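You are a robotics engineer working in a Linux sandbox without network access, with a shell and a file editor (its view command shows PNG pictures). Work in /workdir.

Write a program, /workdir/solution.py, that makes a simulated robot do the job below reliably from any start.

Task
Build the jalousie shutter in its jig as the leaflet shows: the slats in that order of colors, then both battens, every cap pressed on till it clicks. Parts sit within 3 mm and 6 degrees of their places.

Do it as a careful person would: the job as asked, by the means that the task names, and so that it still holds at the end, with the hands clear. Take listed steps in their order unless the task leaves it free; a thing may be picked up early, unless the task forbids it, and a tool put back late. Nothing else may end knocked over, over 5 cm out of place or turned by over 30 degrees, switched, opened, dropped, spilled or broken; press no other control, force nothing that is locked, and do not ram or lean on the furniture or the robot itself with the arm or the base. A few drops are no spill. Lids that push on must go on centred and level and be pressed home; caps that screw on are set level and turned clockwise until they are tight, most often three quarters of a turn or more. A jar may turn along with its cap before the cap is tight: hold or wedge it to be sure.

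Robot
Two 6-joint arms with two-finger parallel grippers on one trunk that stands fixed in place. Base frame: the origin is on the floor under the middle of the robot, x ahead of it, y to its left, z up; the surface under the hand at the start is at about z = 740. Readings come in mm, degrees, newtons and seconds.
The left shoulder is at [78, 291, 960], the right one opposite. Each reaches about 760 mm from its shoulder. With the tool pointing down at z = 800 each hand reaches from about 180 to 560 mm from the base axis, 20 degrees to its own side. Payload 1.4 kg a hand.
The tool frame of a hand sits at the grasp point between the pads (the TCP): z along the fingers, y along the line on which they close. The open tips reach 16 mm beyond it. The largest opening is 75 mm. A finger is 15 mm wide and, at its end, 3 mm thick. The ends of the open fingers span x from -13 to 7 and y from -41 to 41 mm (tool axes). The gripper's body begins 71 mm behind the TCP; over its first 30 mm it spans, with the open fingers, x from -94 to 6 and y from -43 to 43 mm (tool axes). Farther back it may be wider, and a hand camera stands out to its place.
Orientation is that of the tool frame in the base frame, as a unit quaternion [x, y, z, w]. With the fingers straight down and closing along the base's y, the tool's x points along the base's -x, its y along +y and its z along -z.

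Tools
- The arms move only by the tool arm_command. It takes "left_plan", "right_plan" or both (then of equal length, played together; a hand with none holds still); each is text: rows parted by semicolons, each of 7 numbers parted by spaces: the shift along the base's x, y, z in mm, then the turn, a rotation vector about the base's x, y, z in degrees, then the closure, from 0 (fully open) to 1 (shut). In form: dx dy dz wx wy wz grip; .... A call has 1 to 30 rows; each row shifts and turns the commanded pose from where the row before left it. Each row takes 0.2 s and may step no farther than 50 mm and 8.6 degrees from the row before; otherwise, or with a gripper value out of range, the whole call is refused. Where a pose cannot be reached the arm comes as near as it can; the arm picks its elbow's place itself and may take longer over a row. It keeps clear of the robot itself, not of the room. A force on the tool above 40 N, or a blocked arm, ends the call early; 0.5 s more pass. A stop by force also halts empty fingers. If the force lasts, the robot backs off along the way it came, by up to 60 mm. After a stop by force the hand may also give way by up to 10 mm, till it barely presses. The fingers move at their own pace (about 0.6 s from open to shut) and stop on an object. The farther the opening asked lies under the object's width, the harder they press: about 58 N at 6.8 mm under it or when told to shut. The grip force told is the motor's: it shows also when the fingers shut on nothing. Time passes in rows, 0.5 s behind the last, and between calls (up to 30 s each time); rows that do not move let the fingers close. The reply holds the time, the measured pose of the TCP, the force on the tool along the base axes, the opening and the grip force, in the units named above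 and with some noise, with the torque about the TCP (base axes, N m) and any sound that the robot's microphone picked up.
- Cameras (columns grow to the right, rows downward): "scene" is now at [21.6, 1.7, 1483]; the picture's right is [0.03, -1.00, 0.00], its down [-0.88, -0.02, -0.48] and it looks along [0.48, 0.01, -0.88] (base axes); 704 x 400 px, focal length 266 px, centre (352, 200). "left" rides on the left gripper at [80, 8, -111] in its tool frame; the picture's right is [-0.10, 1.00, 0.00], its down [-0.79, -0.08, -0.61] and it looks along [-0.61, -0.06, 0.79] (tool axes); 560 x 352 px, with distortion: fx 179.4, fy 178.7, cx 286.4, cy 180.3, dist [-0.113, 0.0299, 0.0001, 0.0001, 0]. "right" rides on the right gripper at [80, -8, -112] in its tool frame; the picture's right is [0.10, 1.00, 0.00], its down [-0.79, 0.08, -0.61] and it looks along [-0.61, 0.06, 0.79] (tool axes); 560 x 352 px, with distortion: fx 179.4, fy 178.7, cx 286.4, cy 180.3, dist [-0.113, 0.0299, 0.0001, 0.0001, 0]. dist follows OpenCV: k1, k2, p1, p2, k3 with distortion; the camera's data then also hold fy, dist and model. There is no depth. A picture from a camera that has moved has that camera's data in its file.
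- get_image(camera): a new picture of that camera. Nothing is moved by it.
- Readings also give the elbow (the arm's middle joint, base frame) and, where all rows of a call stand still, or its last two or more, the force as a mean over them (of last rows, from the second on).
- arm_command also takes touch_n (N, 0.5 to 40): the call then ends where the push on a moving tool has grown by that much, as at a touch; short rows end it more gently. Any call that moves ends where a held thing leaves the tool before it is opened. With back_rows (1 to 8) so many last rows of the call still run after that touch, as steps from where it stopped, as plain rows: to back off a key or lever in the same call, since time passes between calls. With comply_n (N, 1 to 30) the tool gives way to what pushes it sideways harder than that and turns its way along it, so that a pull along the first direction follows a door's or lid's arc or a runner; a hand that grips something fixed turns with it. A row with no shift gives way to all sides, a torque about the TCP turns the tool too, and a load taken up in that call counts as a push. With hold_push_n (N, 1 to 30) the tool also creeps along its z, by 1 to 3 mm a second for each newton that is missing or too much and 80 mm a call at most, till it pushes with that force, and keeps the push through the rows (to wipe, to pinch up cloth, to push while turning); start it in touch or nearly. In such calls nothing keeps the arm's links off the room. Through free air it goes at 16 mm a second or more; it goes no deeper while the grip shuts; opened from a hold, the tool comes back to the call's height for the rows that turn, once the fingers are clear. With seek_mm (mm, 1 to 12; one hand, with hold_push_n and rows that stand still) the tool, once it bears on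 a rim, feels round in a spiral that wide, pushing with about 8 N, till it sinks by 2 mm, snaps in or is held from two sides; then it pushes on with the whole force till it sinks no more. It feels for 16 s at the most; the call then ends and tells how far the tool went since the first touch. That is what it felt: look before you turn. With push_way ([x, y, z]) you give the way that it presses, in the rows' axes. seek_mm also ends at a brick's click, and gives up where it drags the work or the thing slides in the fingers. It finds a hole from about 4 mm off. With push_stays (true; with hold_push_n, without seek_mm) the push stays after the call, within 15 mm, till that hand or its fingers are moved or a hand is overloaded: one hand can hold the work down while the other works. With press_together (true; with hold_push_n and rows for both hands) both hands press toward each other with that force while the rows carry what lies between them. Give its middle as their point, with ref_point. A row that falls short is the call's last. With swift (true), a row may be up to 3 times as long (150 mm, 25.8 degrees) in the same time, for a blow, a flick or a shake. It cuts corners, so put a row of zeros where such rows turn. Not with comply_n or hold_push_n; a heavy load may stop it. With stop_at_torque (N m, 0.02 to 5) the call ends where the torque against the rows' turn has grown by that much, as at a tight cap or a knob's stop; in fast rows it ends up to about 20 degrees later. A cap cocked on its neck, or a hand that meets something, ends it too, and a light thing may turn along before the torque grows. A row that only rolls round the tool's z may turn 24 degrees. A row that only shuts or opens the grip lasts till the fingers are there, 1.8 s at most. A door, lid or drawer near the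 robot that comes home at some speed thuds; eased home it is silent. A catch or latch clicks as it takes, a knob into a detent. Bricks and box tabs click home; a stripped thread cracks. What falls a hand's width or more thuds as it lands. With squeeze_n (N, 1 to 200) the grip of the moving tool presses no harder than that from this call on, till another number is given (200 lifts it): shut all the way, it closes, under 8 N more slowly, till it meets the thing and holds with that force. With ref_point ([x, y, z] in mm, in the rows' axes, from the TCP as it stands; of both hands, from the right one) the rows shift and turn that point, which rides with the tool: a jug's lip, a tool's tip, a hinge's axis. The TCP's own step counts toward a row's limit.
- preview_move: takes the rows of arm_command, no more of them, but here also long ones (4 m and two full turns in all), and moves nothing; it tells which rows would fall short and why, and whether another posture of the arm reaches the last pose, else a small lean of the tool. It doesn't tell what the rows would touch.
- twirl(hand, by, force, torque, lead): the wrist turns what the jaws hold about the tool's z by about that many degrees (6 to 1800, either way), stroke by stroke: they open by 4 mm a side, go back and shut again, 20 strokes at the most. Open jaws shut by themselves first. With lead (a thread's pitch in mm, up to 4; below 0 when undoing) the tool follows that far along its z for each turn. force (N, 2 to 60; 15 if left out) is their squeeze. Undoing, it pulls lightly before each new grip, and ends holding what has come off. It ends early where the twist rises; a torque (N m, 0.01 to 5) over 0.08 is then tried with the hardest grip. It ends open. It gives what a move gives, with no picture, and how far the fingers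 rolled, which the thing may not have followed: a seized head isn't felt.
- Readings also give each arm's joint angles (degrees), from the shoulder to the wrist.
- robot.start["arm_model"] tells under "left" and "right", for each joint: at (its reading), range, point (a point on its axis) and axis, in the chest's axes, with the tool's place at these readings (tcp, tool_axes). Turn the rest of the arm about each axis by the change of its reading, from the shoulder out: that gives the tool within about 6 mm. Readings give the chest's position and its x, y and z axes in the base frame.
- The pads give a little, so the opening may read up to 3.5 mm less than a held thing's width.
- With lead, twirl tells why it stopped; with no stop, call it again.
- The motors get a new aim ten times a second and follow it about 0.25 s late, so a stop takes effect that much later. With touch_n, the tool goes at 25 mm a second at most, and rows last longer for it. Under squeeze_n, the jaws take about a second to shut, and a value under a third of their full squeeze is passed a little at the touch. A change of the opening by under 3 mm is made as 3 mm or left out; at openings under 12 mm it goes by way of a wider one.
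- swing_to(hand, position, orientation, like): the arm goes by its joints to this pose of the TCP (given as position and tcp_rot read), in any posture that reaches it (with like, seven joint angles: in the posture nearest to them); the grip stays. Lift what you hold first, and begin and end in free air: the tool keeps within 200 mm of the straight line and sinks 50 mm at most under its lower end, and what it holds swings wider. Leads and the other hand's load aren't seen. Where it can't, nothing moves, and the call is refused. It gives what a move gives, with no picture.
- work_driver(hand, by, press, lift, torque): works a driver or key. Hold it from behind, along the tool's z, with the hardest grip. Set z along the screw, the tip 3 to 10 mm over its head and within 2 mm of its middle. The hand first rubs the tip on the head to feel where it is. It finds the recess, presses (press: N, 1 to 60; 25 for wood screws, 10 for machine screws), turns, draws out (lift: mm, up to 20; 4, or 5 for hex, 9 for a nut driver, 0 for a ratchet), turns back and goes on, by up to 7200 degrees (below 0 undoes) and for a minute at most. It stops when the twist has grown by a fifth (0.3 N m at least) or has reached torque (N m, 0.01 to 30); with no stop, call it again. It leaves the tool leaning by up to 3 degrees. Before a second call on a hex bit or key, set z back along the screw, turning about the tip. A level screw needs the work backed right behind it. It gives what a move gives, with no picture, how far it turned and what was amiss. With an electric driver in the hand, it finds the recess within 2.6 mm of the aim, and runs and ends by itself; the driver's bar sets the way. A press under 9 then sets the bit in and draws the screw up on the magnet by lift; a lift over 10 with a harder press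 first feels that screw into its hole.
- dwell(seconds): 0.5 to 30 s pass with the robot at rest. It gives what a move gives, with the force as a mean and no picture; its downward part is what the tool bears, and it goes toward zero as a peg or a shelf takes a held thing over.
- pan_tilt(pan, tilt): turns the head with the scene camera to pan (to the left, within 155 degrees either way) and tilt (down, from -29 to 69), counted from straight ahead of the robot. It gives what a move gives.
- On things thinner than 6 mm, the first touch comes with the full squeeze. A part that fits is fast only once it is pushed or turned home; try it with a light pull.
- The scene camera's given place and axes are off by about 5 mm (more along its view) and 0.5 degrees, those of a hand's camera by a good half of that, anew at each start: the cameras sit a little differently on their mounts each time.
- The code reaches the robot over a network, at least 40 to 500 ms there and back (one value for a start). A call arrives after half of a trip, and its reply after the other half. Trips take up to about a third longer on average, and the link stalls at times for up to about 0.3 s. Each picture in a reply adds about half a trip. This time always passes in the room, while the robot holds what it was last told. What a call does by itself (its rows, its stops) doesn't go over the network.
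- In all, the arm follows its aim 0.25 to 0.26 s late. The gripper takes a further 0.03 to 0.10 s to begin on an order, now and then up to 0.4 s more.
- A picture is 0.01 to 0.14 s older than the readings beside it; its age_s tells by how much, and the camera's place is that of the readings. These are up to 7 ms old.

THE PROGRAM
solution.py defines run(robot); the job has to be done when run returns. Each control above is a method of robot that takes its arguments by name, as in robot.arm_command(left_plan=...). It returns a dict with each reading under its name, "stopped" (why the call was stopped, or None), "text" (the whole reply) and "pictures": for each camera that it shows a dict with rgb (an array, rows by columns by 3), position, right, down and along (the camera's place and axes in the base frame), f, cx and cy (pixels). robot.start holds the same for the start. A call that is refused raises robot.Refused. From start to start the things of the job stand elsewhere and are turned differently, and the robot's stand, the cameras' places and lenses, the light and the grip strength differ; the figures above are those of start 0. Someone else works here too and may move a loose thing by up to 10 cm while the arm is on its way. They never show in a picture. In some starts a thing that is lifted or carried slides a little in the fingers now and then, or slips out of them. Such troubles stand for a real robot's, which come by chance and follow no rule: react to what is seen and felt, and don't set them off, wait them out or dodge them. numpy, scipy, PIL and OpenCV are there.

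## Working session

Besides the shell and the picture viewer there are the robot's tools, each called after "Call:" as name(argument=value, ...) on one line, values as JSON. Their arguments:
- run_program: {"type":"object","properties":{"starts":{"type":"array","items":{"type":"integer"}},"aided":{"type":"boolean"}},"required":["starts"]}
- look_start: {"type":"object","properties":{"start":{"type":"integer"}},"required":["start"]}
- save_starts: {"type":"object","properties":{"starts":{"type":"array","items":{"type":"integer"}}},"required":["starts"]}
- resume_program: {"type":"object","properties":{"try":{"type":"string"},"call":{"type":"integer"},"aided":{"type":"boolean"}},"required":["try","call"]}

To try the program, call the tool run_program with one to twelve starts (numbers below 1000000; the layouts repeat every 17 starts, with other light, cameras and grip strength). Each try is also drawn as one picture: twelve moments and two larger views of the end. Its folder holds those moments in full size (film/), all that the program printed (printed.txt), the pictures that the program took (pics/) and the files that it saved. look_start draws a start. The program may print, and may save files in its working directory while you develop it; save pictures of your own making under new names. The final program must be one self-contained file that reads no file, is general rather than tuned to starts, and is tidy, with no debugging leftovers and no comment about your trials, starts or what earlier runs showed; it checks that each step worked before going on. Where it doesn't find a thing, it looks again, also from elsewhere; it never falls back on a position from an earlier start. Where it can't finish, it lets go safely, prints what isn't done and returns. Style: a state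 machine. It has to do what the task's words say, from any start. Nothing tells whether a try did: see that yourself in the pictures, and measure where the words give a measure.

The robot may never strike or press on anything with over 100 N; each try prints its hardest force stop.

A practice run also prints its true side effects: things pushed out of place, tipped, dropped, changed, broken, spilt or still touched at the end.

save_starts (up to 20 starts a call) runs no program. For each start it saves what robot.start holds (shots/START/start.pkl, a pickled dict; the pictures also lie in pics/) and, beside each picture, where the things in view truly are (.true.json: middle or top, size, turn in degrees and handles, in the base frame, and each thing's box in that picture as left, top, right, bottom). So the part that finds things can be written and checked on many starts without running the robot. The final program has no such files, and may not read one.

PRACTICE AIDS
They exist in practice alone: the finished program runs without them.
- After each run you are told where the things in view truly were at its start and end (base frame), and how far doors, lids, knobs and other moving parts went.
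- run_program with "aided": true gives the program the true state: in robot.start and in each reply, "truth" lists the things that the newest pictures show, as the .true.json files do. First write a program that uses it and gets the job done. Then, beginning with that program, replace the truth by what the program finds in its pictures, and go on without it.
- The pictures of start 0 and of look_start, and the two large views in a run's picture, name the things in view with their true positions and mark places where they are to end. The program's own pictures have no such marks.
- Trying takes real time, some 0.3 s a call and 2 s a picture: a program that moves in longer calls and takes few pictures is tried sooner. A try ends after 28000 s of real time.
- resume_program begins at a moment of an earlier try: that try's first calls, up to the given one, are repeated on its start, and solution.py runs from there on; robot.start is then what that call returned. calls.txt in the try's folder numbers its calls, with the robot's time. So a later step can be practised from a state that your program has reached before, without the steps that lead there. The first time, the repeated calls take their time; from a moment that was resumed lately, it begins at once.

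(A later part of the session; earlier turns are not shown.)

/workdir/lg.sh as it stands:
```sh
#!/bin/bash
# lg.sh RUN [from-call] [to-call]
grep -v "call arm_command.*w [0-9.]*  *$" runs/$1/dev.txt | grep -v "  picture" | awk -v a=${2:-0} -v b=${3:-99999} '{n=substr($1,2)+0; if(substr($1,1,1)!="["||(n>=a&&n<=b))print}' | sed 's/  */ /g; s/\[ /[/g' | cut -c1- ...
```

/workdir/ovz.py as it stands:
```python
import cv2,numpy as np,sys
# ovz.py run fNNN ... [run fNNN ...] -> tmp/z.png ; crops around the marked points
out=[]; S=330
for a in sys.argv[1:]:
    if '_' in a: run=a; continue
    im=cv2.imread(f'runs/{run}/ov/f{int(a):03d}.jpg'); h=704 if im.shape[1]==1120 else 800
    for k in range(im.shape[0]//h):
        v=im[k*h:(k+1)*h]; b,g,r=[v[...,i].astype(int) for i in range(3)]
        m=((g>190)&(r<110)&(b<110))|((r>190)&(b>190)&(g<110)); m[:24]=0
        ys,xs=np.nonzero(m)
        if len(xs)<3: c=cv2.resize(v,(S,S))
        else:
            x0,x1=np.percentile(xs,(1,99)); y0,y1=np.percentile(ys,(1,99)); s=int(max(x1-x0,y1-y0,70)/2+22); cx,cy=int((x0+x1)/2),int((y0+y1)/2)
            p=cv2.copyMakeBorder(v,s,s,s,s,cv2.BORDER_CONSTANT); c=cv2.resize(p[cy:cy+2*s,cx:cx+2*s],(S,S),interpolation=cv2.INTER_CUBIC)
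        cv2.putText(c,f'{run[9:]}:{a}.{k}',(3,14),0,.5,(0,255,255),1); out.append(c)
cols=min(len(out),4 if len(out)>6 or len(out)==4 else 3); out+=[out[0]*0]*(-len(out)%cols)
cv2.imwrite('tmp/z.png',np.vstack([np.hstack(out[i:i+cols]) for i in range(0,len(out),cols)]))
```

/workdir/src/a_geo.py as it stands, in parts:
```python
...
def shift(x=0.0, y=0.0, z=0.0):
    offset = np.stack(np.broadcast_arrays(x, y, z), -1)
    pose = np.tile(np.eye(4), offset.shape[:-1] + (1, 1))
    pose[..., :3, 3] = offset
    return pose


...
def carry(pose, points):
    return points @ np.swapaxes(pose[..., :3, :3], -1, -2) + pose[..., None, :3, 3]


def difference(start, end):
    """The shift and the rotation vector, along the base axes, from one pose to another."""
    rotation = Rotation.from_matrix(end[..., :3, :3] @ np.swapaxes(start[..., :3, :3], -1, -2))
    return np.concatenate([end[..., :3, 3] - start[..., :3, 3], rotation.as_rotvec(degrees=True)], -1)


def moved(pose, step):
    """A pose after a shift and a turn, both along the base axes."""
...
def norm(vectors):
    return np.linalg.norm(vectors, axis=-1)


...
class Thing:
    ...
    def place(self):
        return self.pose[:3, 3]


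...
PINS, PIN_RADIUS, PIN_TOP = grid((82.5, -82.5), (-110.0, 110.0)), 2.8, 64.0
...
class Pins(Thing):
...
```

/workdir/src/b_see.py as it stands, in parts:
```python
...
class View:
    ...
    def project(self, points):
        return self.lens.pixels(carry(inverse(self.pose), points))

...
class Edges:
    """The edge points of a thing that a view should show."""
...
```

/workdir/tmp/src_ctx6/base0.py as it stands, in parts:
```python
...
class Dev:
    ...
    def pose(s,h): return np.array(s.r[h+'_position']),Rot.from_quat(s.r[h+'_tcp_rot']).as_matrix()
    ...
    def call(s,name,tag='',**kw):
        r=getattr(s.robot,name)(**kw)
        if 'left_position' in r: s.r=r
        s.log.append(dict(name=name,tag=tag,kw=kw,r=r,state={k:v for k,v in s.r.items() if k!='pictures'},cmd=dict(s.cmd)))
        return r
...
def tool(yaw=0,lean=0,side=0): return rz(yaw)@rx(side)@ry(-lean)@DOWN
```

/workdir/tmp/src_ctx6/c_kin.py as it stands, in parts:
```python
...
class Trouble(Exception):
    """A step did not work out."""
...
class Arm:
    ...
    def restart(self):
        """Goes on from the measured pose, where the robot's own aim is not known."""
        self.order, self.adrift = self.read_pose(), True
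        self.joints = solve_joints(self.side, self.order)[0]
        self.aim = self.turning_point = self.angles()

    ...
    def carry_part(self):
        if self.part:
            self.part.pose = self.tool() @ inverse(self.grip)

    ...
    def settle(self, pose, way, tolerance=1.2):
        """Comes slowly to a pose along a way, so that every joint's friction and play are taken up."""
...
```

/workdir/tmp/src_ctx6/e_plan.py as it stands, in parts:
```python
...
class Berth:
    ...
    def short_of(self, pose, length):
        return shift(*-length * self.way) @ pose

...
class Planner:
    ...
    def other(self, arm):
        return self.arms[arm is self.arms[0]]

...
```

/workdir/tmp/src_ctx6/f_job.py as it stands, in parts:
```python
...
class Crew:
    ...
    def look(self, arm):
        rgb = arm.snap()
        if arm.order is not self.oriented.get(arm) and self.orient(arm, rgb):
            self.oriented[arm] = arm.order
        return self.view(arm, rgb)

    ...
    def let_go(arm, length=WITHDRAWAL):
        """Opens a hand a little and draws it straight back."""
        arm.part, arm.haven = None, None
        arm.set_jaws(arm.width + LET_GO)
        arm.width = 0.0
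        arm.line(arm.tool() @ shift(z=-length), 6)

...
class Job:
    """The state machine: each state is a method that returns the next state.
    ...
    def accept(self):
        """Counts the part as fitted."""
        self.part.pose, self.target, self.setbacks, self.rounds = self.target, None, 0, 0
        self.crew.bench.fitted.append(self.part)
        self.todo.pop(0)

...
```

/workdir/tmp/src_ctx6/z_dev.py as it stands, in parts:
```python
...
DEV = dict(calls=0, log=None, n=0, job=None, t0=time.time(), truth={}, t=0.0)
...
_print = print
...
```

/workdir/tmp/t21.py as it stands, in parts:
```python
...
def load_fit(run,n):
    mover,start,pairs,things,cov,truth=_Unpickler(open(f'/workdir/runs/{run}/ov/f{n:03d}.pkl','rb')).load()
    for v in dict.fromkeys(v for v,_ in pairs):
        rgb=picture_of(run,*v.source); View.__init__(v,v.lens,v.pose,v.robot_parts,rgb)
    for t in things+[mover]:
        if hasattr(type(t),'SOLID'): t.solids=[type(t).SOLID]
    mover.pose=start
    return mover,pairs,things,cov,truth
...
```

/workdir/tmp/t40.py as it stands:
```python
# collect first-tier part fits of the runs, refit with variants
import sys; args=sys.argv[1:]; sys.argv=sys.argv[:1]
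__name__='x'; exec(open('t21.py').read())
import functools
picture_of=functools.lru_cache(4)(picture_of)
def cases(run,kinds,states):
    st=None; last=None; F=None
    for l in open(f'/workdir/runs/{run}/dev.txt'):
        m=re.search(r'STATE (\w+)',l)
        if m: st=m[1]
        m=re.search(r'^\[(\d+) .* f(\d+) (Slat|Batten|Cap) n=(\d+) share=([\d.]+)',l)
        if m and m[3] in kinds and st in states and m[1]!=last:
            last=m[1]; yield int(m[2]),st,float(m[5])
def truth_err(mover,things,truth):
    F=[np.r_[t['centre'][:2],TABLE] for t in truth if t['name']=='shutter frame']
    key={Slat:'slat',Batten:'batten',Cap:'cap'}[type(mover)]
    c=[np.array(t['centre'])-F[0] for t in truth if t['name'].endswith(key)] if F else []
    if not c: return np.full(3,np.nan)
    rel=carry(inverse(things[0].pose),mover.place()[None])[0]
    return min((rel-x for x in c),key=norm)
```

```bash
cd /workdir/tmp; cat > t45.py <<'EOF'
exec(open('t40.py').read())
tiles=[]
for run,n in [('016_start1',202),('016_start2',251),('016_start2',269),('016_start4',284),('016_start4',346),('016_start6',196),('016_start12',231),('016_start7',204),('016_start9',309)]:
    mover,pairs,things,cov,truth=load_fit(run,n); fr=things[0].pose
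    pins=carry(fr,np.c_[PINS,np.full(4,62.)]); p=pins[norm(pins-mover.place()).argmin()]
    for v,_ in pairs:
        c=v.project((p+(0,0,5))[None])[0]; r=max(14,int(24*180/norm(p-v.pose[:3,3]))); k=160/(2*r)
        M=np.array([[k,0,80-k*c[0]],[0,k,80-k*c[1]]]); im=cv2.warpAffine(np.clip(v.rgb,0,255).astype(np.uint8)[...,::-1],M,(160,160),flags=cv2.INTER_CUBIC)
        for q in Edges(v,Pins(fr),things[:1]+things[2:]).pixels: cv2.circle(im,tuple(int(x) for x in M@np.r_[q,1]),1,(255,0,255),-1)
        tiles.append(im[::-1,::-1])
cv2.imwrite('z.png',cv2.resize(np.vstack([np.hstack(tiles[i:i+6]) for i in range(0,18,6)]),None,fx=1.3,fy=1.3))
EOF
python3 t45.py
```

```text
(no output)
```

View /workdir/tmp/z.png

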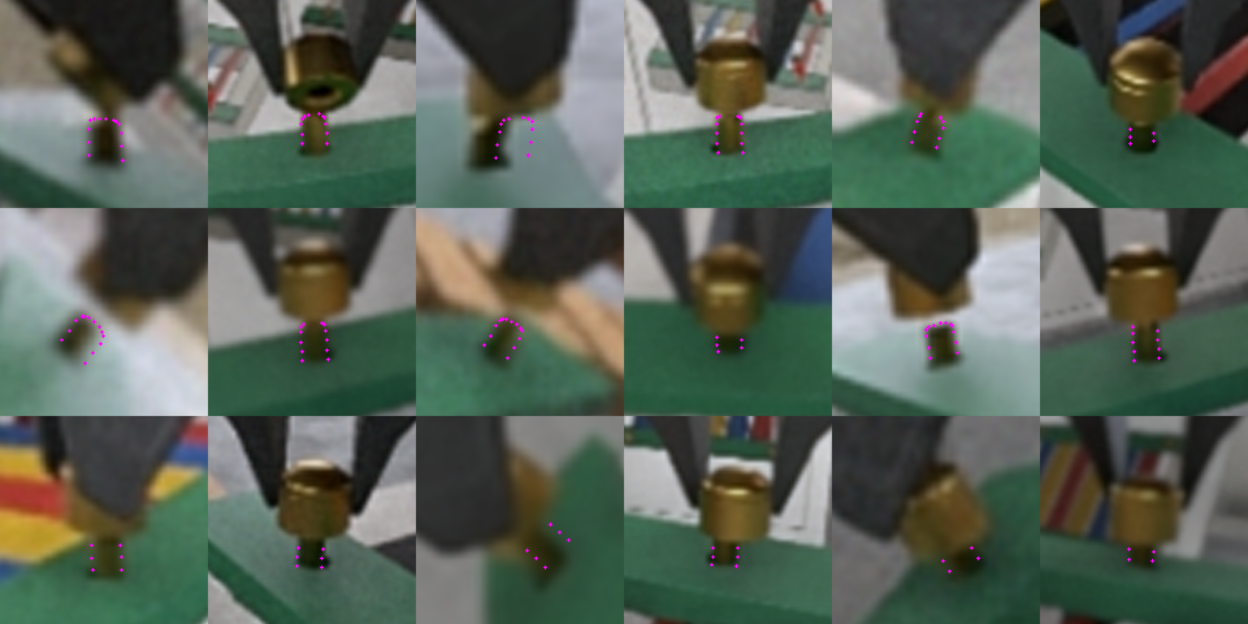

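```bash
cd /workdir; cat build.py; grep "STATE \(press\|align\) cap" runs/016_start12/dev.txt runs/016_start9/dev.txt | cut -c1-90; ./lg.sh 016_start12 440 470 | grep -A12 -m1 "STATE press" | cut -c1-150
```

```text
import sys,glob
args=dict(a.split('=',1) for a in sys.argv[1:] if '=' in a)
src=''.join(open(f).read() for f in sorted(glob.glob('/workdir/src/[a-h]_*.py')))
if 'final' not in sys.argv:
    src+='\nRESUME, STOP, PATCH = %r, %r, %r\n'%(args.get('resume') and '/workdir/runs/'+args['resume'],args.get('stop'),args.get('patch'))+open('/workdir/src/z_dev.py').read()
    if 'extra' in args: src+=open(args['extra']).read()
compile(src,'solution.py','exec')
open('/workdir/solution.py','w').write(src); print(len(src.split('\n')),'lines')
runs/016_start12/dev.txt:[425 933s/1070s] STATE align cap 1 right
runs/016_start12/dev.txt:[432 944s/1087s] STATE press cap 1 right
runs/016_start12/dev.txt:[456 1004s/1162s] STATE align cap 2 left
runs/016_start12/dev.txt:[467 1024s/1187s] STATE press cap 2 left
runs/016_start12/dev.txt:[490 1078s/1256s] STATE align cap 3 right
runs/016_start12/dev.txt:[496 1085s/1266s] STATE press cap 3 right
runs/016_start12/dev.txt:[517 1136s/1334s] STATE align cap 4 right
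runs/016_start12/dev.txt:[522 1144s/1345s] STATE press cap 4 right
runs/016_start9/dev.txt:[626 1523s/1802s] STATE align cap 1 right
runs/016_start9/dev.txt:[638 1545s/1840s] STATE press cap 1 right
[467 1024s/1187s] STATE press cap 2 left
[468 1027s/1194s] line end left [0.46 0.04 5.32 -0.25 0.07 -0.11]
```

```bash
cd /workdir; cat > tmp/x1.py <<'EOF'

_press = Job.press
def press(self):
    crew, arm, berth = self.crew, self.arm, self.berth
    k = int(berth.name[-1]); done = DEV.setdefault('x', set())
    if k in done: return _press(self)
    done.add(k)
    if k in (1, 4):
        mouth = self.aimed @ shift(z=-7.0)
        self.aimed = moved(mouth, np.r_[0, 0, 0, arm.tool()[:3, Y] * (7 if k == 1 else -10)]) @ shift(z=7.0)
        arm.settle(berth.short_of(self.aimed, berth.entry + 3) @ arm.grip, berth.way, 0.5)
        r = _press(self); _print('tilt', k, 'ok'); return r
    off = shift(3.0, 0, 0) if k == 2 else shift(0, -3.0, 0)
    arm.settle(off @ berth.short_of(self.aimed, berth.entry + 2) @ arm.grip, berth.way, 0.5)
    before = arm.tool()
    reply = crew.link.call('arm_command', **{f'{arm.name}_plan': '0 0 0 0 0 0 1'}, hold_push_n=25, seek_mm=5, push_way=[0, 0, -1])
    arm.restart(); arm.carry_part()
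    _print('seek', k, difference(before, arm.tool()), [l for l in reply['text'].split('\n') if not l.startswith(('t:', 'left_', 'right_', 'chest', 'head'))], reply[arm.name + '_force'])
    crew.look(crew.other(arm)); crew.look(arm)
    if not crew.link.clicked: raise Trouble('no click')
    self.accept(); crew.let_go(arm)
    return self.survey
Job.press = press
EOF
python3 build.py resume=016_start12/ck/432.pkl extra=tmp/x1.py
```

```text
2307 lines
```

Call:
resume_program(try="016_start12", call=432, aided=true)

```text
start 12: the program ran to its end; ended at 1109 s after 69 calls; force stops 0; side effects: jal cap2 is still touched; picture: runs/017_start12/film.png
truly, at the start (base frame, mm): blue slat middle [466.0, 290.0, 771.0], turned -100.0 degrees; yellow slat middle [494.0, 447.0, 771.0], turned -100.0 degrees; red slat middle [473.0, 329.0, 771.0], turned -100.0 degrees; yellow slat middle [459.0, 250.0, 771.0], turned -100.0 degrees; blue slat middle [487.0, 408.0, 771.0], turned -100.0 degrees; red slat middle [480.0, 369.0, 771.0], turned -100.0 degrees; green batten middle [594.0, -232.0, 744.0], turned -3.0 degrees; green batten middle [465.0, -478.0, 744.0], turned 83.0 degrees; brass dome cap middle [641.0, -284.0, 747.0], turned 121.0 degrees; brass dome cap middle [323.0, -299.0, 747.0], turned 33.0 degrees; brass dome cap middle [309.0, -170.0, 747.0], turned -170.0 degrees; brass dome cap middle [376.0, -97.0, 747.0], turned -142.0 degrees; shutter frame middle [545.0, 30.0, 773.0], turned -90.0 degrees; slat holder middle [477.0, 349.0, 751.0], turned -100.0 degrees
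truly, at the end (base frame, mm): blue slat middle [544.0, 121.0, 765.0], turned -90.0 degrees; yellow slat middle [545.0, 13.0, 765.0], turned -90.0 degrees; red slat middle [544.0, 49.0, 765.0], turned -90.0 degrees; yellow slat middle [545.0, 85.0, 765.0], turned -90.0 degrees; blue slat middle [544.0, -23.0, 765.0], turned 90.0 degrees; red slat middle [544.0, -59.0, 765.0], turned -90.0 degrees; green batten middle [462.0, 29.0, 792.0], turned 90.0 degrees; green batten middle [626.0, 31.0, 792.0], turned 90.0 degrees; brass dome cap middle [627.0, -80.0, 803.0], turned 129.0 degrees; brass dome cap middle [323.0, -299.0, 747.0], turned 33.0 degrees; brass dome cap middle [627.0, 143.0, 842.0], turned -131.0 degrees; shutter frame middle [545.0, 30.0, 773.0], turned -90.0 degrees; slat holder middle [477.0, 349.0, 751.0], turned -100.0 degrees; leaflet middle [890.0, -55.0, 873.0], turned -92.0 degrees; yellow fork post middle [600.0, -775.0, 835.0], turned -90.0 degrees
press: the right arm cannot reach its pose
seek 2 [ 27.73  -9.79 -34.42  -5.11  -8.75   0.25] ["left joints allow a turn about the tool's z of: [120.0, -120.0]", 'the left tool went since the first touch: [29.7, -7.1, -31.3]', 'stopped in row 1 (left hand): it sank and bears again, or is held from two sides; the commanded pose is now the measured one'] [-9.4, 4.1, 4.2]
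press: no click
press: cap 2 does not go over its pin
relay: the cap cannot be put down
relay: the cap cannot be put down
not done: cap 2, cap 3, cap 4
real 1399 s, robot 1109 s, calls 501
```

```bash
cd /workdir; ./lg.sh 017_start12 | grep -v "Frame n\|STATE recover" | sed 's/ sd .*//; s/ [0-9]*s\/[0-9]*s\]/]/' | head -48 | cut -c1-160
```

```text
[432] STATE press cap 1 right
[432] PRINT press: the right arm cannot reach its pose
[433] line end left [2.83 -4.1 5.89 -0.78 -0.77 -0.53]
[434] line end right [-0.2 -1.63 1.22 -0.19 0.48 -0.05]
[434] STATE carry cap 1 right
[434] STATE present cap 1 right
[439] f202 Cap n=31 share=0.74 [(11, 22), (20, 20)] moved [-0.8 -0.23 0.25 0.13 -0.3 0. ]
[439] locate True [77.4 -111.9 94.9] truth err [-0.6 0.1 0.9] in berth axes [-5.14 -1.9 31.91 -0.36 0.77 -0.04]
[439] STATE align cap 1 right
[441] settled right [0.62 -0.19 -0. 0.02 -0.16 -0.01] q [23. 61. 51. 32. 98. 15.]
[443] f204 Cap n=34 share=0.94 [(15, 16), (18, 20)] moved [0.07 0.07 0.22 0.04 -0.04 -0.03]
[443] locate True [82.7 -111.2 74.4] truth err [-0.3 -0.2 0.4] in berth axes [0.16 -1.15 11.42 0.1 -0.2 -0.04]
[444] settled right [-0.27 0.34 -0.09 0.07 0.14 -0.08] q [23. 61. 51. 32. 98. 16.]
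[444] STATE press cap 1 right
[445] line end right [1.08 0.59 1.86 0.12 -0.23 -0.19]
[446] call arm_command right 3 F [4.7, 1.2, 13.2] w 14.3 ['heard: snap']
[449] line end right [0.57 -0.67 1.04 0.02 -0. 0.13]
[449] STATE survey cap 1 right
[452] stock br[-226, -329, 7] br[-172, -126, 7] br[-238, -200, 7]
[452] STATE choose cap 2 right
[452] chose left [310. -167. 747.] pad [0. 0. 2.] z [0.57 0. -0.82] cost [2.03]
[452] STATE pick cap 2 left
[455] f206 Cap n=25 share=0.96 [(25, 26)] moved [-0.8 1.51 -0.25 -0. 0. -0.02]
[455] locate True [-236.9 -202.5 6.8] truth err [-0.9 -2.5 -0.2]
[455] f207 Cap n=22 share=0.85 [(22, 26)] moved [0.35 1.45 -0.4 -0.01 0. -0.01]
[455] locate True [-222.8 -333.6 6.6] truth err [-0.8 -4.6 -0.4]
[455] f208 Cap n=12 share=0.80 [(12, 15)] moved [-0.84 -0.42 -0.07 -0. 0. -0. ]
[455] locate True [-169.6 -128. 6.9] truth err [-0.6 -1. -0.1]
[457] settled left [-1.27 -1.93 2.01 -0.84 -0.33 -0.13] q [61. 47. 88. 9. 77. -17.]
[458] f209 Cap n=25 share=0.96 [(25, 26)] moved [-0.36 1.03 -0.19 -0. -0.01 -0.01]
[458] locate True [-236.8 -203.5 6.6] truth err [-0.8 -3.5 -0.4]
[459] settled left [0.56 -0.83 -0.32 0.18 0.14 0.03] q [61. 51. 87. 8. 78. -17.]
[461] line end left [-0.57 1.7 -0.75 0.26 0.14 -0.13]
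[461] STATE carry cap 2 left
[461] STATE present cap 2 left
[466] f212 Cap n=40 share=1.00 [(20, 20), (20, 20)] moved [-2.33 0.67 1.22 0.01 0.06 0. ]
[466] locate True [82.2 110.7 99.9] truth err [0.2 -0.3 -0.1] in berth axes [-0.26 0.69 36.86 -0.48 -0.16 -0.24]
[466] STATE align cap 2 left
[469] settled left [-0.76 0.05 1.71 0.16 -0.14 -0.2 ] q [16. 55. 62. 26. 90. -1.]
[471] f214 Cap n=33 share=0.89 [(16, 17), (17, 20)] moved [-0.05 -0.07 0.14 -0.05 -0.15 0.01]
[471] locate True [81.7 110. 76.1] truth err [-0.3 -0. 0.1] in berth axes [-0.82 -0.03 13.07 -0.02 -0.23 -0.12]
[475] settled left [-0.13 0.38 -0.14 -0.07 0.1 -0.27] q [16. 56. 62. 27. 90. -1.]
[475] STATE press cap 2 left
[479] settled left [-0.05 0.47 0.1 0.09 0.07 0.02] q [16. 57. 60. 27. 90. -1.]
[480] call arm_command left 1 {'hold_push_n': 25, 'seek_mm': 5, 'push_way': [0, 0, -1]} F [-9.4, 4.1, 4.2] w 14.3 stopped in row 1 (left hand): it sank and bear
[482] PRINT press: no click
[483] line end left [-5.17 1.9 -7.22 0.86 1.22 0.08]
[483] STATE carry cap 2 left
```

```bash
cd /workdir; sed -i 's/if k in (1, 4):/if k:/; s/(7 if k == 1 else -10)/(-6, -9, -12, -6)[k - 1]/' tmp/x1.py; python3 build.py resume=016_start12/ck/432.pkl extra=tmp/x1.py
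```

```text
2307 lines
```

Call:
resume_program(try="016_start12", call=432, aided=true)

```text
start 12: the program ran to its end; ended at 1198 s after 112 calls; force stops 0; side effects: none; picture: runs/018_start12/film.png
truly, at the start (base frame, mm): blue slat middle [466.0, 290.0, 771.0], turned -100.0 degrees; yellow slat middle [494.0, 447.0, 771.0], turned -100.0 degrees; red slat middle [473.0, 329.0, 771.0], turned -100.0 degrees; yellow slat middle [459.0, 250.0, 771.0], turned -100.0 degrees; blue slat middle [487.0, 408.0, 771.0], turned -100.0 degrees; red slat middle [480.0, 369.0, 771.0], turned -100.0 degrees; green batten middle [594.0, -232.0, 744.0], turned -3.0 degrees; green batten middle [465.0, -478.0, 744.0], turned 83.0 degrees; brass dome cap middle [641.0, -284.0, 747.0], turned 121.0 degrees; brass dome cap middle [323.0, -299.0, 747.0], turned 33.0 degrees; brass dome cap middle [309.0, -170.0, 747.0], turned -170.0 degrees; brass dome cap middle [376.0, -97.0, 747.0], turned -142.0 degrees; shutter frame middle [545.0, 30.0, 773.0], turned -90.0 degrees; slat holder middle [477.0, 349.0, 751.0], turned -100.0 degrees
truly, at the end (base frame, mm): blue slat middle [544.0, 121.0, 765.0], turned -90.0 degrees; yellow slat middle [546.0, 13.0, 765.0], turned -90.0 degrees; red slat middle [545.0, 49.0, 765.0], turned -90.0 degrees; yellow slat middle [545.0, 85.0, 765.0], turned -90.0 degrees; blue slat middle [544.0, -23.0, 765.0], turned 90.0 degrees; red slat middle [545.0, -59.0, 765.0], turned -90.0 degrees; green batten middle [463.0, 29.0, 792.0], turned 90.0 degrees; green batten middle [628.0, 31.0, 792.0], turned 90.0 degrees; brass dome cap middle [463.0, 140.0, 803.0], turned 2.0 degrees; brass dome cap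 middle [628.0, 140.0, 803.0], turned -104.0 degrees; brass dome cap middle [463.0, -80.0, 803.0], turned -82.0 degrees; slat holder middle [477.0, 349.0, 751.0], turned -100.0 degrees; yellow fork post middle [600.0, -775.0, 835.0], turned -90.0 degrees
tilt 1 ok
tilt 2 ok
tilt 3 ok
tilt 4 ok
the shutter is built
real 361 s, robot 1198 s, calls 544
```

```bash
cd /workdir; ./lg.sh 018_start12 | grep -A4 "STATE press" | grep -v "STATE survey" | sed 's/ sd .*//; s/ [0-9]*s\/[0-9]*s\]/]/' | cut -c1-130; grep -A8 "STATE press" runs/018_start12/dev.txt | grep "call arm" | cut -c1-120 | head -24 | tail -12
```

```text
[432] STATE press cap 1 right
[435] settled right [-0.32 -0.07 0. -0.14 -0.13 -0.07] q [22. 53. 68. 16. 92. 6.]
[436] line end right [0.91 -0.31 2.1 -0.17 -0.4 0.14]
[438] call arm_command right 3 F [1.7, 0.4, 15.9] w 14.3 ['heard: snap']
[441] line end right [2.15 0.37 1.79 0.11 -0.12 0.03]
--
[466] STATE press cap 2 left
[469] settled left [-0.22 -0.02 -0.53 -0.13 0.25 -0.03] q [16. 49. 79. 8. 90. -0.]
[470] line end left [0.69 -0.94 2.23 -0.21 0.11 -0.18]
[474] call arm_command left 3 F [0.7, -0.3, 24.3] w 14.9 ['heard: snap']
[477] line end left [-0.64 -0.41 -1.12 0.01 -0.12 0. ]
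--
[497] STATE press cap 3 right
[501] settled right [0.2 0.28 0.32 -0.11 0.11 0.22] q [30. 28. 109. 8. 91. 3.]
[502] line end right [0.52 -0.8 2.4 0.28 -0.28 0.06]
[504] call arm_command right 3 F [-2.3, -1.3, 18.6] w 14.3 ['heard: snap']
[507] line end right [-1.5 -1.12 -1.18 -0.25 0.44 -0.03]
--
[529] STATE press cap 4 right
[534] settled right [0.61 0.97 0.45 0.12 -0.14 -0.1 ] q [49. 50. 74. 12. 90. 2.]
[535] line end right [0.14 0.31 1.84 0.21 -0.46 -0.38]
[538] call arm_command right 3 F [0.8, 0.1, 18.4] w 14.6 ['heard: snap']
[541] line end right [0.4 1.86 0.38 0.23 -0.06 -0.02]
[498 1095s/205s]       call arm_command right 15  F [-0.6, 1.0, 3.7] w 14.3  
[499 1097s/208s]       call arm_command right 7  F [-1.3, 0.3, 3.8] w 14.3  
[500 1099s/210s]       call arm_command right 7  F [-3.2, -1.3, 2.2] w 14.3  
[501 1101s/213s]       call arm_command right 7  F [-0.8, -0.1, 2.9] w 14.3  
[502 1105s/222s]       call arm_command right 14  F [-3.5, -0.7, 10.4] w 14.3  
[503 1106s/226s]       call arm_command right 3  F [-1.7, -1.1, 14.2] w 14.3  
[530 1167s/307s]       call arm_command right 11  F [0.9, -1.3, 3.1] w 14.6  
[531 1169s/309s]       call arm_command right 7  F [-0.3, 0.0, 3.7] w 14.6  
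[532 1171s/312s]       call arm_command right 7  F [-3.6, -3.9, 2.3] w 14.6  
[533 1173s/315s]       call arm_command right 7  F [-1.9, -2.4, 2.6] w 14.6  
[534 1175s/318s]       call arm_command right 7  F [0.4, -0.8, 2.6] w 14.6  
[535 1178s/328s]       call arm_command right 14  F [-2.8, -2.9, 5.7] w 14.6  
```

```bash
cd /workdir; grep PRINT runs/016_start9/dev.txt | cut -c1-100 | head -14;  ./lg.sh 016_start9 262 300 | grep -v "Frame n\|STATE recover\|settled" | sed 's/ sd .*//; s/ [0-9]*s\/[0-9]*s\]/]/' | head -34 | cut -c1-140; python3 ovz.py 016_start9 115 127 207 217
```

```text
[44 113s/88s] PRINT the leaflet shows, from the right: red, blue, yellow, red, yellow, blue
[247 592s/618s] PRINT hand_over: the right arm cannot reach its pose
[256 621s/657s] PRINT hand_over: the part is not seen in the hand
[266 652s/696s] PRINT hand_over: the right arm cannot reach its pose
[297 733s/816s] PRINT insert: stopped in row 6 (right hand): the force on the tool passed its limit 
[360 876s/1013s] PRINT pick: the part is no longer in its place
[368 893s/1028s] PRINT pick: the part is no longer in its place
[376 910s/1043s] PRINT pick: the part is no longer in its place
[384 927s/1057s] PRINT pick: the part is no longer in its place
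[392 944s/1072s] PRINT pick: the part is no longer in its place
[400 960s/1086s] PRINT pick: the part is no longer in its place
[408 978s/1101s] PRINT pick: the part is no longer in its place
[416 995s/1118s] PRINT pick: the part is no longer in its place
[433 1037s/1172s] PRINT hand_over: the part is not seen in the hand
[263] f119 Slat n=26 share=0.62 [(25, 42)] moved [4.12 6.99 4.05 3.46 -2.47 -7.85]
[263] locate True [-258.4 54.8 254. ] truth err [-18.4 45.8 2. ]
[266] f121 Slat n=10 share=0.23 [(10, 43)] moved [0.68 0.84 -1.33 -1.19 1.82 0.74]
[266] locate False [-258.4 54.8 254. ] truth err [-14.4 42.8 1. ]
[266] f122 Slat n=26 share=0.52 [(22, 50)] moved [12. -6.32 7.47 6.57 -0.74 -15.03]
[266] locate False [-258.4 54.8 254. ] truth err [-14.4 42.8 1. ]
[266] f123 Slat n=54 share=0.79 [(54, 68)] moved [29.82 -30.8 4.72 2.61 -1.28 -27.25]
[266] locate True [-228.3 24.3 258.8] truth err [15.7 12.3 5.8]
[266] PRINT hand_over: the right arm cannot reach its pose
[267] line end right [0.75 0.1 2.52 0.16 -0.49 -0.25]
[267] STATE carry slat 5 left
[267] STATE hand_over slat 5 left
[272] f125 Slat n=30 share=0.58 [(30, 52)] moved [3. 1.96 8.6 4.15 0.35 0.91]
[272] locate True [-295.3 -73.1 337.4] truth err [-12.3 10.9 14.4]
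[274] f127 Slat n=30 share=0.59 [(30, 51)] moved [0.46 -0.36 -1.27 0.7 0.72 -0.46]
[274] locate True [-294.8 -73.5 336.2] truth err [-10.8 10.5 13.2]
[278] line end left [-0.73 -0.08 1.56 0.02 0.22 -0.25]
[280] STATE carry slat 5 right
[280] STATE present slat 5 right
[284] f130 Slat n=15 share=0.17 [(8, 64), (7, 26)] moved [-0.27 2.71 0.28 -1.22 -0.44 2.78]
[284] locate False [0.4 10. 88.2] truth err [-13.6 8. -11.8] in berth axes [0.4 -0.17 76.12 -0.03 -0.15 0.07]
[284] f131 Slat n=57 share=0.79 [(49, 59), (8, 13)] moved [13.67 -9.44 12.06 2.43 12.1 7.38]
[284] locate True [14.2 0.7 100.2] truth err [0.2 -1.3 0.2] in berth axes [14.17 -0.86 91.34 2.29 14.01 -0.84]
[284] STATE align slat 5 right
[287] f133 Slat n=57 share=0.80 [(49, 59), (7, 12)] moved [-0.01 -0.47 0.64 -0.48 0.66 0.05]
[287] locate True [-0.3 22.4 71.3] truth err [-0.3 -1.6 0.3] in berth axes [-0.32 0.33 55.23 -0.25 0.58 -0.61]
[292] STATE insert slat 5 right
[293] line end right [-0.04 -0.07 1.12 0.29 -0.19 0.02]
[294] line end right [1.47 -0.99 1.74 0.4 -0.19 -0.57]
[296] f135 Slat n=49 share=0.91 [(49, 51), (0, 3)] moved [1.37 0.36 0.1 0.21 -0.59 0.32]
[296] locate True [2.4 32. 56.9] truth err [0.4 -2. -0.1] in berth axes [2.41 -0.13 37.88 0.71 -0.73 0.16]
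[297] call arm_command right 13 F [-5.2, -2.9, 7.0] w 6.2 stopped in row 6 (right hand): the force on the tool passed its limit at 42 N (the
[297] PRINT insert: stopped in row 6 (right hand): the force on the tool passed its limit at 42 N (the readings are from after the stop); th
[298] call arm_command right 17 F [-11.0, -4.1, 1.3] w 5.9 ['stops so far: 1, the hardest at 42 N']
```

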